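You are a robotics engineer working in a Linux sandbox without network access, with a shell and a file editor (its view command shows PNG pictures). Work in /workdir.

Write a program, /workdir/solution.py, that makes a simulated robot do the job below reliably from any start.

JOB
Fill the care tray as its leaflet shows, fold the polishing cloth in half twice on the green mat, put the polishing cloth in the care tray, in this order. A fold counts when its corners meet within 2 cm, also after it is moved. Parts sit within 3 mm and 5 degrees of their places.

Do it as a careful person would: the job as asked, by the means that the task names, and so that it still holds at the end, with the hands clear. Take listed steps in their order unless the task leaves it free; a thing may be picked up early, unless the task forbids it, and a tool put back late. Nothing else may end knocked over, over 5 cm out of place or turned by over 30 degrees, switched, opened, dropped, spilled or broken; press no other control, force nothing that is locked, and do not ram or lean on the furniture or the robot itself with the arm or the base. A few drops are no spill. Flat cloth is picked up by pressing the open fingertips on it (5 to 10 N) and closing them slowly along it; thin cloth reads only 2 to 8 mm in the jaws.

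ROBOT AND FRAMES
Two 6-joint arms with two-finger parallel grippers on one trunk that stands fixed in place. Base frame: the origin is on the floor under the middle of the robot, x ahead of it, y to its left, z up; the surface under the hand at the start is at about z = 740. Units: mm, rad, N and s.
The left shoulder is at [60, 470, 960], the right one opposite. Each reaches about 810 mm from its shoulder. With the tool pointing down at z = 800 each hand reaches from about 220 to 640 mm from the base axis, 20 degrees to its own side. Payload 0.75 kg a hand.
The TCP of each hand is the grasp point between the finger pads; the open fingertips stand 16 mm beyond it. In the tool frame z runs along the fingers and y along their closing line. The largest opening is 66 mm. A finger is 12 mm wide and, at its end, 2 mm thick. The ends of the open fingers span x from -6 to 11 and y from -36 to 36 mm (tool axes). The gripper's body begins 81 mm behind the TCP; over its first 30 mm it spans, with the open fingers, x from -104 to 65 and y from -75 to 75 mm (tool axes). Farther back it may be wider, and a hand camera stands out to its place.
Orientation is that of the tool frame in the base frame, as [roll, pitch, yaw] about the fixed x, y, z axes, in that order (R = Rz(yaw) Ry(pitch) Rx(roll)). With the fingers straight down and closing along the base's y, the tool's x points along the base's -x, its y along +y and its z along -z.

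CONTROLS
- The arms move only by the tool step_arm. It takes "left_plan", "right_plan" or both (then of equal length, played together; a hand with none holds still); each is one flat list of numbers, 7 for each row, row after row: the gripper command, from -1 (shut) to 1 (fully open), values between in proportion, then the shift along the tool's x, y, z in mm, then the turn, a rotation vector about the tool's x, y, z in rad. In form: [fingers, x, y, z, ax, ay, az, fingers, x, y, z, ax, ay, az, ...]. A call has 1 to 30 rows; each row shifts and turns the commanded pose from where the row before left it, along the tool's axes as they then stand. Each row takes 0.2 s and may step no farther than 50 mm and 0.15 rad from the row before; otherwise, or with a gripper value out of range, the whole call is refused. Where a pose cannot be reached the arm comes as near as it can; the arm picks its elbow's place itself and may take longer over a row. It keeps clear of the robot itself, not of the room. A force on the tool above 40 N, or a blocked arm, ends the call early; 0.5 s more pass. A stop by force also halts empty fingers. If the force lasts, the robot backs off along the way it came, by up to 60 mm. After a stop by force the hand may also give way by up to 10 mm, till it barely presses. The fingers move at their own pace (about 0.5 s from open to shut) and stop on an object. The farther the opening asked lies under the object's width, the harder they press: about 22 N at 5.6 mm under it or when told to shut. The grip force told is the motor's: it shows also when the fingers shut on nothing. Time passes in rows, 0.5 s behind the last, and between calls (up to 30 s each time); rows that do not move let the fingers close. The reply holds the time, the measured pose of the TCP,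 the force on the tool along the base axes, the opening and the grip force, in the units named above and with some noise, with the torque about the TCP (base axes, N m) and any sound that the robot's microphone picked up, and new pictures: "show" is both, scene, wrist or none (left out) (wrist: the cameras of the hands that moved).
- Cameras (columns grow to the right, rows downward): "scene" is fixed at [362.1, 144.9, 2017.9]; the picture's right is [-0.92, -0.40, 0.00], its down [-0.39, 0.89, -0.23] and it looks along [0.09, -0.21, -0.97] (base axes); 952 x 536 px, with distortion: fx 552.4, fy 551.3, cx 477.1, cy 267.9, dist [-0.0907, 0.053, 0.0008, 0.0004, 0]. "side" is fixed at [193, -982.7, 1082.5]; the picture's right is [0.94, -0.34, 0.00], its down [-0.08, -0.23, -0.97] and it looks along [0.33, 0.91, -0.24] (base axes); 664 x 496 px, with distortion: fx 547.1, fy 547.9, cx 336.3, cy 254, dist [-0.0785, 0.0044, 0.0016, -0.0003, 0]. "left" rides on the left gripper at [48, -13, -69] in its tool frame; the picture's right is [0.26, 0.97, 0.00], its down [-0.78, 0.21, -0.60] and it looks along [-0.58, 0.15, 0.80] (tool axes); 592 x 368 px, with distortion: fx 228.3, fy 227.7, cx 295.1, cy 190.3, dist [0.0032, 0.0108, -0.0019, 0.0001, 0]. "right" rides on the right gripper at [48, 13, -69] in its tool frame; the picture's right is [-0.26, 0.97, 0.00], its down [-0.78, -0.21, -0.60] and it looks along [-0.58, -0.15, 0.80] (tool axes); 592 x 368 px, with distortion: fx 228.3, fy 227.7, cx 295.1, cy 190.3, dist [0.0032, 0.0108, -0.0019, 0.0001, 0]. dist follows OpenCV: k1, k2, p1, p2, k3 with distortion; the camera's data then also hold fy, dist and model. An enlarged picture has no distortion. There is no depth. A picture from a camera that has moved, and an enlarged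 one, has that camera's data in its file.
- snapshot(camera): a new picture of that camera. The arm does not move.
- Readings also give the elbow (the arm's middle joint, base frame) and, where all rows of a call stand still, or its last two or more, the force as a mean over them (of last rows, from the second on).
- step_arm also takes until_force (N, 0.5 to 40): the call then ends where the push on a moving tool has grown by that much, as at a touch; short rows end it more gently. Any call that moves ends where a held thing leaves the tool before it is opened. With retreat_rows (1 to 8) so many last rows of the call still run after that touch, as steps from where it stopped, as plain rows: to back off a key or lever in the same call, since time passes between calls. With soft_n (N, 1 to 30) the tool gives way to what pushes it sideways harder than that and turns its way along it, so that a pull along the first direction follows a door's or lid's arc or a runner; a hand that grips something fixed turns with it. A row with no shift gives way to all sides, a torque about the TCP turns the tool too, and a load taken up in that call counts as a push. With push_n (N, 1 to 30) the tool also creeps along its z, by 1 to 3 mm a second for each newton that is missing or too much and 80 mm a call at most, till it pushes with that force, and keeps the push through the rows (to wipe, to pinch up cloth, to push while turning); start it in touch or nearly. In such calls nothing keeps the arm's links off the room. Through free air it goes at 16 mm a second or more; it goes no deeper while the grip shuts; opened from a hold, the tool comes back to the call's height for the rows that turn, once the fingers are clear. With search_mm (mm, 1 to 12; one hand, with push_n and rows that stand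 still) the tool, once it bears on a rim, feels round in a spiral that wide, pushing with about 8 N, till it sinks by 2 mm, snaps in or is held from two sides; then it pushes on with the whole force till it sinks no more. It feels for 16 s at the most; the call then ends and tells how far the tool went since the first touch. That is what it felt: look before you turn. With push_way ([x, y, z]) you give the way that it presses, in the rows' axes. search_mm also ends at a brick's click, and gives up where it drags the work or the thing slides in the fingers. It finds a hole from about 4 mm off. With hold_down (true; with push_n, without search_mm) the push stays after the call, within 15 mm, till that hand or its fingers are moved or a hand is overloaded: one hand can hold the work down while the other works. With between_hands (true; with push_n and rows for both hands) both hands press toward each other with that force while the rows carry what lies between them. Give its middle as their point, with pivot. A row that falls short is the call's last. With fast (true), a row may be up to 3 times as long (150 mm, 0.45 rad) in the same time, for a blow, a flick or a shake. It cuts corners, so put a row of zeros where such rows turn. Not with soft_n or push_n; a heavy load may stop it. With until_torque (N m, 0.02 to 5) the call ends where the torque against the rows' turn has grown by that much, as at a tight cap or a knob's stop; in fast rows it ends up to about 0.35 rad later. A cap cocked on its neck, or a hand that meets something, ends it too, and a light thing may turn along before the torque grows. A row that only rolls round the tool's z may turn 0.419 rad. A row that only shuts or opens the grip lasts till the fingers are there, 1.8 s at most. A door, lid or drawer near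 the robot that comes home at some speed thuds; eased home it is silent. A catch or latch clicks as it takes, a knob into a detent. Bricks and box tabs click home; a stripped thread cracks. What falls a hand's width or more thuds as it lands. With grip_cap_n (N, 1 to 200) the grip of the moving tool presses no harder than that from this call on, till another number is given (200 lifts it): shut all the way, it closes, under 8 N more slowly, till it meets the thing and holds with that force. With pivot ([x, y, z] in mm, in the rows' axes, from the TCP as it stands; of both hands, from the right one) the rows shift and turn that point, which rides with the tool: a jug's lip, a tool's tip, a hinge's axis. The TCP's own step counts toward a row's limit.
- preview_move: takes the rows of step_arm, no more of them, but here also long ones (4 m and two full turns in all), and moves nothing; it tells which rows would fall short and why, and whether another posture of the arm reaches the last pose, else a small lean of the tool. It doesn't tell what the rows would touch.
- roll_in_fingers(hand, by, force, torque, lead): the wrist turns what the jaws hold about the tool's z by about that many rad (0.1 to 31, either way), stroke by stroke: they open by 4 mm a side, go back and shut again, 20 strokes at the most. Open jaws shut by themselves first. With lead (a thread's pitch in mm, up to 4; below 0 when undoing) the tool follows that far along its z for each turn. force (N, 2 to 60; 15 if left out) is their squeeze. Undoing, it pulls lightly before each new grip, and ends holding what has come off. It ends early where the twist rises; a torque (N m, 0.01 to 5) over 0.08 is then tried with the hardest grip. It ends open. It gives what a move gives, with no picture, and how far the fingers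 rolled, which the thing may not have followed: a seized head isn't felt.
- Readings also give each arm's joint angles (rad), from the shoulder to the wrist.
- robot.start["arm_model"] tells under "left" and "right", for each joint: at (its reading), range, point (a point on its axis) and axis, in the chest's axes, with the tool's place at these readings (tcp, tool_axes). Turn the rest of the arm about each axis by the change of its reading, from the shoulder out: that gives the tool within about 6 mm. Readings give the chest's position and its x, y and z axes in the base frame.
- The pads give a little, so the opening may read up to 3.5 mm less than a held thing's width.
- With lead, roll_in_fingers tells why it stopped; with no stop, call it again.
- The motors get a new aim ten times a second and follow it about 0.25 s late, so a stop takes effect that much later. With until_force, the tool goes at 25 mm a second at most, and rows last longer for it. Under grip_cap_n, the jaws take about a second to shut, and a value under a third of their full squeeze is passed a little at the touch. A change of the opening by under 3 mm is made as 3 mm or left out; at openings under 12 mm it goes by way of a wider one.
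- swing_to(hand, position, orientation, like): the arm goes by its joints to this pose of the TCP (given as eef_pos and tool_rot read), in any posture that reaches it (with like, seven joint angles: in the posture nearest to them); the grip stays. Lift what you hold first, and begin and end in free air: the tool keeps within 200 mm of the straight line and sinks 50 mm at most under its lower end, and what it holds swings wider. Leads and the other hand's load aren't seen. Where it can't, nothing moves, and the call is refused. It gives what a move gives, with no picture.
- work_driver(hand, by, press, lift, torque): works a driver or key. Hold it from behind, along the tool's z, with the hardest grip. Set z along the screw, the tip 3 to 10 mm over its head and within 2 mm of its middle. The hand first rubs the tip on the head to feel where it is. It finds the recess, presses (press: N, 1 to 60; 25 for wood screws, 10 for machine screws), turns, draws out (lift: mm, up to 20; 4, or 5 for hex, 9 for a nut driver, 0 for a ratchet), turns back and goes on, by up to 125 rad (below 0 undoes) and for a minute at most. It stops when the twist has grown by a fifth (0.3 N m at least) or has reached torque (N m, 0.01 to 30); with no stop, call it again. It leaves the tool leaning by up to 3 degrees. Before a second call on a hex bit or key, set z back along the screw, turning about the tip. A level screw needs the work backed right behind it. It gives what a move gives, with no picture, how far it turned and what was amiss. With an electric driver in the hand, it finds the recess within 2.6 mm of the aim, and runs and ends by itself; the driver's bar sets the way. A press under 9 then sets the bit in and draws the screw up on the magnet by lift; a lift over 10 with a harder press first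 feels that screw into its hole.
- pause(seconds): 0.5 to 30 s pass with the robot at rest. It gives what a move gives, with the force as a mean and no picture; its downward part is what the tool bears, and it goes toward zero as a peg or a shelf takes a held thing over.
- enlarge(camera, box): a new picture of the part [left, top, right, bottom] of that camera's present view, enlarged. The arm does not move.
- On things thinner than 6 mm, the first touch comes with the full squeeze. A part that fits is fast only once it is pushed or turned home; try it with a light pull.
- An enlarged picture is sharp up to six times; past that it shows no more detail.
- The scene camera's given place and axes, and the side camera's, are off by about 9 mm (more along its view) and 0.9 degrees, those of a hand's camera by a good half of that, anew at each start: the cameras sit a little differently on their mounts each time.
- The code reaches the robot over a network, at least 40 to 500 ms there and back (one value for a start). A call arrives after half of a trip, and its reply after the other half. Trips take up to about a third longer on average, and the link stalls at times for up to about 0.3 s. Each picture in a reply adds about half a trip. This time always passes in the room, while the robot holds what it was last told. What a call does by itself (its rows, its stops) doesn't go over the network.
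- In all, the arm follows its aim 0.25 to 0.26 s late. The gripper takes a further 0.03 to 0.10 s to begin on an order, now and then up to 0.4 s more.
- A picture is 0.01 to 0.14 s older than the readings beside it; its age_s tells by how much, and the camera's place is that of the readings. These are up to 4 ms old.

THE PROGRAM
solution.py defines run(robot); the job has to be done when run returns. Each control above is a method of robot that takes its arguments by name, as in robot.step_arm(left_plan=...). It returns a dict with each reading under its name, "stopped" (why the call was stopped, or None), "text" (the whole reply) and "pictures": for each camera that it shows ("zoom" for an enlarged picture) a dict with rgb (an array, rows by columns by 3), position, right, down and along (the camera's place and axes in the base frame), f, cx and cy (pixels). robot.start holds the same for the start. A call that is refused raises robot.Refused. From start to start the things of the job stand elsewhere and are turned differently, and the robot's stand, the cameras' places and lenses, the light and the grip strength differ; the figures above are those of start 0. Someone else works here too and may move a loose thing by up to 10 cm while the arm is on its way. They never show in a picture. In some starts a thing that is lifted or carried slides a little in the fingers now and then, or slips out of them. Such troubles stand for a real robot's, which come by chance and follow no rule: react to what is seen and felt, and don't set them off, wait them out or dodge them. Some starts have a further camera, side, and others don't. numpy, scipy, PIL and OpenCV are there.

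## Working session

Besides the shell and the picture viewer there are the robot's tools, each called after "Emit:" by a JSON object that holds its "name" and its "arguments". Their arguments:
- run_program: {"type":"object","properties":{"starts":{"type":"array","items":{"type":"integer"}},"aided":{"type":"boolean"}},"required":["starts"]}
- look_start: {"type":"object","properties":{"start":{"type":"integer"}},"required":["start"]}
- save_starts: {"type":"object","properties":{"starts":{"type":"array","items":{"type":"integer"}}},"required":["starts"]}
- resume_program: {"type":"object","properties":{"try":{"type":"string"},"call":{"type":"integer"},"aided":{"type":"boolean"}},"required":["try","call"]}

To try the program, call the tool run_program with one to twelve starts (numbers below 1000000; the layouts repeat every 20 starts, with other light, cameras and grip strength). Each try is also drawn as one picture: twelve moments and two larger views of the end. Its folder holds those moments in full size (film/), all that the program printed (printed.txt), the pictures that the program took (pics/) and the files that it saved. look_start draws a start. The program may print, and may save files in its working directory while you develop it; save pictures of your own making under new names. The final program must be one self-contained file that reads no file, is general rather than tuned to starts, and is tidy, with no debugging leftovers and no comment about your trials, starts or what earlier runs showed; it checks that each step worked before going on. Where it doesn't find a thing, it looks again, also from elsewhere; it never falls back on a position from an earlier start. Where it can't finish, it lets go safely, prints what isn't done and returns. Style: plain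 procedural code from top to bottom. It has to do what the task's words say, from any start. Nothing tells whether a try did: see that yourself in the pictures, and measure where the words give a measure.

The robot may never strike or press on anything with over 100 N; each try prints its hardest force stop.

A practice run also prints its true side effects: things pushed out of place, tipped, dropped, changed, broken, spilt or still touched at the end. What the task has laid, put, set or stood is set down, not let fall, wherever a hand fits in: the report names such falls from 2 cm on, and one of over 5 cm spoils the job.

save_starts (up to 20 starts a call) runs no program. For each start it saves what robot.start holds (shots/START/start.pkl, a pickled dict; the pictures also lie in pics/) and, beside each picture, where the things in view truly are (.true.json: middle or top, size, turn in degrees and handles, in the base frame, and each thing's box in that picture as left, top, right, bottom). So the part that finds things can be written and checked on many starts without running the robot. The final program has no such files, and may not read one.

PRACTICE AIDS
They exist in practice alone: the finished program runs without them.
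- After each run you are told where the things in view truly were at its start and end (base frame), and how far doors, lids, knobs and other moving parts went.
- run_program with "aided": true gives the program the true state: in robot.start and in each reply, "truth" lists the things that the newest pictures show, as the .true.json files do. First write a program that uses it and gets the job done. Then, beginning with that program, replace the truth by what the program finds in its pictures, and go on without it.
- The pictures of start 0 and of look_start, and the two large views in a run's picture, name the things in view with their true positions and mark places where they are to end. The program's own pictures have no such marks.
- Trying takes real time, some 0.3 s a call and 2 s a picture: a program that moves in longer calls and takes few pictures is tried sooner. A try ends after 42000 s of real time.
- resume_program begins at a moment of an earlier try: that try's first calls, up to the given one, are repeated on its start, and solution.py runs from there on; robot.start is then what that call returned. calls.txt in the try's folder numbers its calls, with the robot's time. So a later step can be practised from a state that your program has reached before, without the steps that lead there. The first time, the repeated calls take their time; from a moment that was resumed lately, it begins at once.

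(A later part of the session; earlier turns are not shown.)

```bash
cd /workdir; ls | head -200; wc -l s?_*.py
```

```text
__pycache__
a1.py
a2.py
a3.py
a4.py
a5.py
a6.py
a7.py
bak
bak104
build.sh
c1.py
c10.py
c11.py
c2.py
c3.py
c4.py
c5.py
c6.py
c7.py
c8.py
c9.py
cx.py
d1.py
d10.py
d11.py
d12.py
d13.py
d14.py
d15.py
d16.py
d17.py
d18.py
d19.py
d2.py
d20.py
d21.py
d22.py
d23.py
d24.py
d25.py
d26.py
d27.py
d28.py
d29.py
d3.py
d30.py
d31.py
d32.py
d33.py
d34.py
d35.py
d36.py
d37.py
d38.py
d39.py
d4.py
d40.py
d41.py
d42.py
d43.py
d44.py
d45.py
d46.py
d47.py
d48.py
d49.py
d5.py
d50.py
d51.py
d52.py
d53.py
d54.py
d55.py
d56.py
d57.py
d58.py
d59.py
d6.py
d60.py
d61.py
d62.py
d63.py
d64.py
d65.py
d66.py
d67.py
d68.py
d7.py
d70.py
d71.py
d72.py
d73.py
d74.py
d75.py
d76.py
d77.py
d78.py
d79.py
d8.py
d80.py
d81.py
d82.py
d83.py
d84.py
d85.py
d9.py
dbf.py
dd.py
dd2.py
devhook.py
dh.py
dv.py
e1.py
e2.py
e3.py
exp_common.py
ff.py
final.py
good_103.py
last.sh
mkck.py
montage.py
nn.sh
old_drag.txt
old_s4_096.txt
old_s5_078.txt
old_s5_096.txt
old_s6_055.txt
old_s6_058.txt
old_s6_062.txt
old_s6_068.txt
old_s6_069_drape.txt
old_s6_073.txt
old_s6_078.txt
old_s6_084.txt
old_s6_085.txt
old_s6_096.txt
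p1.py
p2.py
p3.py
pics
q1.py
q10.py
q11.py
q12.py
q13.py
q14.py
q15.py
q16.py
q17.py
q18.py
q18full.py
q19.py
q19full.py
q2.py
q20.py
q20full.py
q21.py
q21full.py
q22.py
q23.py
q24.py
q3.py
q4.py
q5.py
q6.py
q7.py
q8.py
q9.py
r1.py
r2.py
replay.py
rr.sh
runs
s0_head.py
s1_arm.py
s2_eye.py
s3_survey.py
s4_parts_eye.py
s5_parts.py
s6_cloth.py
s7_run.py
shots
side.sh
solution.py
ss.sh
start0
sv.sh
t1.py
t2.py
t3.py
t4.py
tt.sh
v
variant.txt
zz.sh
   148 s0_head.py
   219 s1_arm.py
   291 s2_eye.py
   151 s3_survey.py
   238 s4_parts_eye.py
   496 s5_parts.py
   452 s6_cloth.py
    44 s7_run.py
  2039 total
```

```bash
cd /workdir; cat s0_head.py s1_arm.py
```

```text
"""Fill the care tray, fold the polishing cloth twice and lay it in the tray.

Lengths are in mm. A pose is a 4 x 4 matrix in the base frame. A hand's pose is that of its
tip frame: the tool's axes, with the origin midway between the two fingertips.
"""
import re
from types import SimpleNamespace

import cv2
import numpy as np
from scipy import ndimage
from scipy.spatial import cKDTree
from scipy.spatial.transform import Rotation

HANDS = ("left", "right")
SIDE = {"left": 1, "right": -1}
UP = np.array([0.0, 0.0, 1.0])
ANY_TURN = np.radians(np.arange(0, 360, 15))

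# The robot.
TIP = np.array([3.8, 0.0, 16.0])            # the tip frame's origin, from the TCP
OPEN = 66.0
TRUNK_FRONT = 190.0                         # a wrist has to stay ahead of this
HAND_BODY = [((-30, 30), (-75, 75), (-97, -108)), ((38, 66), (-32, 32), (-76, -100)), ((-110, -30), (-40, 40), (-112, -123))]
MOVING_JOINTS = [0, 1, 3, 4, 5, 6]
FRICTION = np.radians([0.14, 0.05, 0.42, 0.18, 0.22, 0.18])     # how far a joint trails its aim,
LOAD_FRICTION = np.radians([0.0, 0.48, 0.0, 0.0, 0.0, 0.0])     # how much more for a lever of 300 mm,
DROOP = np.radians([0.0, 0.62, 0.53, 0.4, 0.4, 0.0])            # and its sag for that lever

# The bench. Heights count from the bench top, places in the tray from the tray's middle.
BENCH_Z = 740.0
MAT_HALF, MAT_TOP, CLOTH_TOP = (175.0, 180.0), 2.0, 3.6
TRAY_HALF, TRAY_TOP, TRAY_FLOOR, TRAY_WALL = (165.0, 106.0), 30.0, 4.0, 6.0
INSERT_TOP, INSERT_END, HOLE_DEPTH = 22.0, -48.0, 16.0
BAY_MIDDLE = (56.0, 0.0)
CLEARANCE = 0.7
CLOTH_SIZE = 288.0
PINCH_INSET = 22.0                          # how far inside its side edges the flat cloth is pinched
PINCH_OPENINGS = (38.5, 41.0, 46.0)
LAYER = 0.7                                 # the thickness of a layer of cloth under a fingertip
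SCOOP_DEPTHS = {2: 35.5, 4: 38.0}           # how far inside their edge so many layers are pinned for a scoop
SCOOP_OPENING = 52.0
NEAREST_CREASE = 322.0                      # the first crease lies at least that far ahead of the robot
FIRST_FOLD = [(10, 155, 0, 0), (0, 125, 10, 0), (-60, 75, 26, 0), (-110, 30, 32, 0), (-145, 12, 32, 0), (-145, 12, 32, 4), (-150, 130, 0, -10)]

# The parts, in the leaflet's order. Round ones are stacks of (colour, from height, to height,
# lower radius, upper radius); the sticks are boxes. "hole" is the place shown on the leaflet,
# "width" what goes into that hole, and "grips" the heights at which the fingertips may hold.
PARTS = {
    "polish tin": dict(hole=(-121, 66), width=50, height=36, grips=(31,), stack=[
        ("green", 0, 26, 25, 25), ("grey", 26, 35, 25.5, 25.5), ("white", 35, 35.1, 25.5, 25.5)]),
    "wax brush": dict(hole=(-136, 4), width=24, height=82, grips=(34, 50), stack=[
        ("wood", 0, 30, 10.8, 12), ("wood", 30, 44, 12, 11), ("grey", 44, 56, 11, 11),
        ("black", 56, 76, 10, 13.3), ("black", 76, 82, 13.3, 10.5)]),
    "oil bottle": dict(hole=(-73, 20), width=32, height=88.4, grips=(42, 54), stack=[
        ("amber", 0, 3, 14.5, 16), ("amber", 3, 60, 16, 16), ("amber", 60, 72, 16, 9.5),
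        ("white", 72, 87.4, 9.7, 9.7), ("white", 87.4, 88.4, 9.7, 8.7)]),
    "beech pen": dict(hole=(-69, -35), width=16, height=96, grips=(48, 74), stack=[
        ("labelled", 0, 62, 8, 8), ("beech", 62, 94.5, 8.5, 8.5), ("beech", 94.5, 96, 8.5, 7.6)]),
    "white pen": dict(hole=(-69, -80), width=16, height=96, grips=(48, 74), stack=[
        ("labelled", 0, 62, 8, 8), ("white", 62, 94.5, 8.5, 8.5), ("white", 94.5, 96, 8.5, 7.6)]),
    "beech stick": dict(hole=(-124, -36), box=(8, 12), width=24, height=60, grips=(40, 51), colour="beech"),
    "white stick": dict(hole=(-124, -80), box=(8, 12), width=24, height=60, grips=(40, 51), colour="white"),
}
STAND = dict(box=(20, 60), height=22, colour="wood")

# Colours as (brightness, red over green, blue over green) in logs, against the mat, and their spread.
COLOURS = {
    "white": ((0.38, 0.24, 0.07), (0.2, 0.05, 0.06)), "beech": ((0.16, 0.56, -0.19), (0.26, 0.085, 0.08)),
    "amber": ((-0.25, 0.64, -0.25), (0.2, 0.11, 0.18)), "wood": ((0.1, 0.4, -0.17), (0.26, 0.045, 0.06)),
    "black": ((-0.36, 0.32, 0.05), (0.25, 0.05, 0.06)), "green": ((-0.28, -0.11, -0.05), (0.18, 0.1, 0.07)),
}

# Where the unknowns lie in the vector that the pictures refine. The first four are the mat's x, y, z and yaw.
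TRAY, SCENE = slice(4, 7), slice(7, 13)
ARM = {"left": slice(13, 37), "right": slice(37, 61)}
UNKNOWNS = 61
SLACK_SPREAD = np.r_[[0.5] * 3, np.radians([0.12] * 3)]


class Stuck(Exception):
    """The job cannot go on."""


class Setback(Exception):
    """A step did not work: lift the hands, look again and repeat it."""


# ---------------------------------------------------------------- geometry

def turn(vector):
    return cv2.Rodrigues(np.asarray(vector, float))[0]


def turn_of(matrix):
    return Rotation.from_matrix(matrix).as_rotvec()


def frame(place, axes=None):
    pose = np.eye(4)
    pose[:3, 3] = place
    if axes is not None:
        pose[:3, :3] = axes
    return pose


def carry(pose, points):
    return np.asarray(points, float) @ pose[:3, :3].T + pose[:3, 3]


def shifted(pose, shift):
    return frame(pose[:3, 3] + shift, pose[:3, :3])


def nudged(pose, twist):
    return frame(pose[:3, 3] + twist[:3], turn(twist[3:]) @ pose[:3, :3])


def difference(pose, start):
    return np.r_[pose[:3, 3] - start[:3, 3], turn_of(pose[:3, :3] @ start[:3, :3].T)]


def heading(angle):
    return np.array([np.cos(angle), np.sin(angle), 0.0])


def bearing(vector):
    return np.arctan2(vector[1], vector[0])


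def wrap(angle, period=2 * np.pi):
    return (angle + period / 2) % period - period / 2


def unit(vectors):
    return vectors / (np.linalg.norm(vectors, axis=-1, keepdims=True) + 1e-12)


def squared_up(matrix):
    u, _, v = np.linalg.svd(matrix)
    return u @ v


def hand_axes(yaw, lean=0.0, side_lean=0.0):
    """Fingers down, the camera looking toward yaw; a lean swings the fingertips that way."""
    return turn(UP * yaw) @ turn([side_lean, 0, 0]) @ turn([0, -lean, 0]) @ np.diag([-1.0, 1.0, -1.0])


# ---------------------------------------------------------------- the arms

def make_arm(start, hand):
    model = start["arm_model"][hand]
    chest = frame(start["chest position"], squared_up(np.array(start["chest axes"]).T))
    tool = chest @ frame(model["tcp"], squared_up(np.array(model["tool_axes"]).T))
    points = carry(chest, model["point"])[MOVING_JOINTS]
    return SimpleNamespace(
        at=np.array(model["at"])[MOVING_JOINTS], limits=np.array(model["range"])[MOVING_JOINTS],
        points=points, axes=unit(np.array(model["axis"])[MOVING_JOINTS] @ chest[:3, :3].T),
        tip=tool @ frame(TIP), shoulder=points[1], lead=np.zeros(6), gap=OPEN, lens=None, last_look=None,
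        holds=None, held=None, load=0.0, trail=[], barred=[])


def chain(arm, joints):
    """The tip's pose at these joint angles, with each joint's point and axis."""
    pose, points, axes = np.eye(4), [], []
    for point, axis, angle in zip(arm.points, arm.axes, joints - arm.at):
        points.append(carry(pose, point))
        axes.append(pose[:3, :3] @ axis)
        rotation = turn(axis * angle)
        pose = pose @ frame(point - rotation @ point, rotation)
    return pose @ arm.tip, np.array(points), np.array(axes)


def joint_twists(pose, points, axes):
    return np.vstack([np.cross(axes, pose[:3, 3] - points).T, axes.T])


def levers(pose, points, axes):
    """The lever of the weight about each joint, in units of 300 mm."""
    weights = np.array([points[4]] * 3 + [pose[:3, 3]] * 3)
    return (np.cross(weights - points, -UP) * axes).sum(1) / 300


def solve_joints(arm, goal, joints, true_pose=None):
    scale = np.array([1, 1, 1, 200, 200, 200.0])
    for _ in range(25):
        pose, points, axes = chain(arm, joints)
        error = difference(goal, true_pose(joints) if true_pose else pose) * scale
        if np.abs(error).max() < 0.01:
            break
        twists = joint_twists(pose, points, axes) * scale[:, None]
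        step = np.linalg.solve(twists.T @ twists + 25 * np.eye(6), twists.T @ error)
        joints = joints + step * min(1, 0.4 / np.abs(step).max())
    return joints


def read_pose(w, hand):
    axes = Rotation.from_euler("xyz", w.reading[hand + "_tool_rot"]).as_matrix()
    return frame(w.reading[hand + "_eef_pos"], axes) @ frame(TIP)


def read_joints(w, hand):
    return solve_joints(w.arms[hand], read_pose(w, hand), np.array(w.reading[hand + "_joint angles"])[MOVING_JOINTS])


def true_pose(w, hand, joints=None):
    """Where the tip really is at these readings, by the errors that the pictures have shown."""
    arm, errors = w.arms[hand], w.state[ARM[hand]]
    joints = read_joints(w, hand) if joints is None else joints
    bend = np.r_[0, errors[6:8], 0, errors[8], 0] * levers(*chain(arm, joints))
    pose = shifted(chain(arm, joints + errors[:6] + bend)[0], errors[9:12])
    return nudged(pose @ nudged(np.eye(4), errors[12:18]), errors[18:24])


def error_twists(w, hand, joints):
    """How the tip's true pose changes with each of that arm's errors."""
    pose, points, axes = chain(w.arms[hand], joints)
    twists = joint_twists(pose, points, axes)
    bends = (twists * levers(pose, points, axes))[:, [1, 2, 4]]
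    return np.hstack([twists, bends, np.eye(6)[:, :3], np.kron(np.eye(2), pose[:3, :3]), np.eye(6)])


def reach_to_spare(w, hand, pose, twisted=False):
    """How far the arm is from being stretched out at this pose; -1 if its wrist could not take it.

    The forearm may roll by more than a right angle only if `twisted` allows it."""
    arm = w.arms[hand]
    if any(np.linalg.norm(difference(pose, barred) * [1, 1, 0, 250, 250, 250]) < 60 for barred in arm.barred):
        return -1
    upper, fore, tool = np.linalg.norm(np.diff(np.vstack([arm.points[[1, 2, 4]], arm.tip[:3, 3]]), axis=0), axis=1)
    to_wrist = pose[:3, 3] - tool * pose[:3, 2] - arm.shoulder
    span, out = np.linalg.norm(to_wrist), heading(bearing(to_wrist))
    if not 190 < span < upper + fore or to_wrist @ out < 150 or to_wrist[0] + arm.shoulder[0] < TRUNK_FRONT:
        return -1
    slope = np.arcsin(to_wrist[2] / span) - np.arccos((span ** 2 + fore ** 2 - upper ** 2) / (2 * span * fore))
    forearm = out * np.cos(slope) + UP * np.sin(slope)
    hinge, bend = unit(np.cross(forearm, pose[:3, 2])), np.arccos(forearm @ pose[:3, 2])
    least_bend, least_hinge = (0.2, -0.9) if twisted else (0.3, 0)
    fits = least_bend < bend < 1.9 and hinge @ np.cross(UP, out) > least_hinge and hinge @ pose[:3, 1] > -0.88
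    return upper + fore - span if fits else -1


def within_reach(w, hand, pose):
    return reach_to_spare(w, hand, pose) > 12


def call(w, control, **arguments):
    reply = getattr(w.robot, control)(**arguments)
    if "left_eef_pos" in reply:
        w.reading = reply
    return reply


def aim_of(arm, joints, lead):
    """The TCP pose to ask for so that the soft joints come to rest at these angles."""
    return chain(arm, joints + lead - DROOP * levers(*chain(arm, joints)))[0] @ frame(-TIP)


def friction(arm, joints):
    return FRICTION + LOAD_FRICTION * np.abs(levers(*chain(arm, joints)))


def joints_for(w, hand, pose, near):
    return solve_joints(w.arms[hand], pose, near, lambda angles: true_pose(w, hand, angles))


def plan_rows(w, hand, poses, gaps, presses):
    """Rows that lead the tip through these true poses; for each, the joints' aim and their run one way.

    In free air each joint is aimed ahead by its friction. A pressing hand would only skid from that."""
    arm, joints, rows, states = w.arms[hand], read_joints(w, hand), [], []
    lead, run = arm.lead, np.zeros(6)
    aim = aim_of(arm, joints, lead)
    for pose, gap in zip(poses, gaps):
        following = joints_for(w, hand, pose, joints)
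        change, band = following - joints, friction(arm, following)
        lead = lead if presses else np.clip(lead + 3 * change, -band, band)
        run = np.where(run * change < 0, change, run + change)
        step = np.linalg.inv(aim) @ aim_of(arm, following, lead)
        shift, rotation = step[:3, 3], turn_of(step[:3, :3])
        share = min(1, 49 / (np.linalg.norm(shift) + 1e-9), 0.148 / (np.linalg.norm(rotation) + 1e-9))
        rows += [float(value) for value in (2 * gap / OPEN - 1, *(shift * share), *(rotation * share))]
        aim, joints = aim @ frame(shift * share, turn(rotation * share)), following
        states.append((joints + lead, run, float(gap)))
    return rows, states


def note_lead(w, hand, aimed, run):
    """A joint that has been running trails its aim by its friction; one that stuck, by what is read."""
    joints = read_joints(w, hand)
    band = friction(w.arms[hand], joints)
    stuck = np.clip(aimed - joints, -1.5 * band, 1.5 * band)
    w.arms[hand].lead = np.where(np.abs(run) > 0.7 * band + np.radians(0.3), np.sign(run) * band, stuck)


def check_grip(w, hand):
    arm = w.arms[hand]
    if w.reading[hand + "_finger_gap"] < 0.4 * arm.load:
        name, arm.holds, arm.load = arm.holds, None, 0.0
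        if name:
            w.parts[name] = frame([*(true_pose(w, hand) @ arm.held)[:2, 3], bench_z(w)])
        raise Setback(f"the {name or 'cloth'} slipped out of the {hand} hand")


def play(w, tracks, gaps=None, **options):
    """Move through the poses of each hand's track, one a row. Returns whether a touch ended the move.

    A call that presses begins with a few still rows, in which the push builds up."""
    count, done, presses = len(next(iter(tracks.values()))), 0, "push_n" in options
    gaps = {hand: np.broadcast_to((gaps or {}).get(hand, w.arms[hand].gap), count) for hand in tracks}
    while done < count:
        size = count - done if count - done <= 30 else min(30, (count - done + 1) // 2)
        rows = ([done] * 4 * presses + list(range(done, done + size)))[:30]
        plans = {hand: plan_rows(w, hand, [tracks[hand][k] for k in rows], gaps[hand][rows], presses) for hand in tracks}
        reply = call(w, "step_arm", show="none", **{hand + "_plan": plans[hand][0] for hand in plans}, **options)
        stopped, short = reply["stopped"], re.search(r"out of reach.*?row (\d+)", reply["text"])
        row = re.search(r"row (\d+)", stopped or "") or short
        if short: note('   !! short', len(w.robot.log), reply['text'][short.start():][:140])  # DEV
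        last = int(np.clip(int(row[1]) if row else len(rows), 1, len(rows))) - 1
        for hand, (_, states) in plans.items():
            aimed, run, w.arms[hand].gap = states[last]
            w.arms[hand].trail += tracks[hand][done:rows[last] + 1]
            note_lead(w, hand, aimed, run)
        for hand in tracks:
            check_grip(w, hand)
        if stopped and "left the tool" not in stopped and not presses:
            if "until_force" in options:
                return True
            raise Setback(stopped)
        done = rows[last] + 1
        for hand in tracks if short and done == count else ():
            if np.linalg.norm((true_pose(w, hand) - tracks[hand][-1])[:3, 3]) > 15:
                w.arms[hand].barred.append(tracks[hand][-1])
                raise Setback(f"a pose was out of the {hand} hand's reach")
    return False


def glide(w, paths, stride=30.0, gaps=None, **options):
    """Go along straight pieces through each hand's list of poses, easing in and out."""
    paths = {hand: [true_pose(w, hand)] + list(poses) for hand, poses in paths.items()}
    steps = {hand: [difference(b, a) for a, b in zip(poses, poses[1:])] for hand, poses in paths.items()}
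    lengths = np.max([[max(np.linalg.norm(step[:3]) / stride, np.linalg.norm(step[3:]) / 0.1, 1e-6) for step in own]
                      for own in steps.values()], axis=0)
    marks = np.r_[0, np.cumsum(lengths)]
    pace = np.ones(int(np.ceil(marks[-1])) + (2 if marks[-1] > 1.5 else 0))
    pace[[0, -1]] = 0.4
    along = np.cumsum(pace) / pace.sum() * marks[-1]
    pieces = np.clip(np.searchsorted(marks, along) - 1, 0, len(lengths) - 1)
    tracks = {hand: [nudged(paths[hand][k], steps[hand][k] * (s - marks[k]) / lengths[k]) for k, s in zip(pieces, along)]
              for hand in paths}
    return play(w, tracks, gaps, **options)


def set_gap(w, gaps, **options):
    """Take each hand's fingers through its list of openings, one a row, while the arms stand still."""
    plans = {hand + "_plan": [float(value) for gap in series for value in (2 * gap / OPEN - 1, 0, 0, 0, 0, 0, 0)]
             for hand, series in gaps.items()}
    if call(w, "step_arm", show="none", **plans, **options)["stopped"]:
        call(w, "step_arm", show="none", **{name: plan[-7:] * 3 for name, plan in plans.items()})
    for hand, series in gaps.items():
        w.arms[hand].gap, w.arms[hand].load = float(series[-1]), 0.0


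def park_pose(w, hand):
    return frame(w.arms[hand].shoulder + [200, 110 * SIDE[hand], 30], hand_axes(0.0))
```

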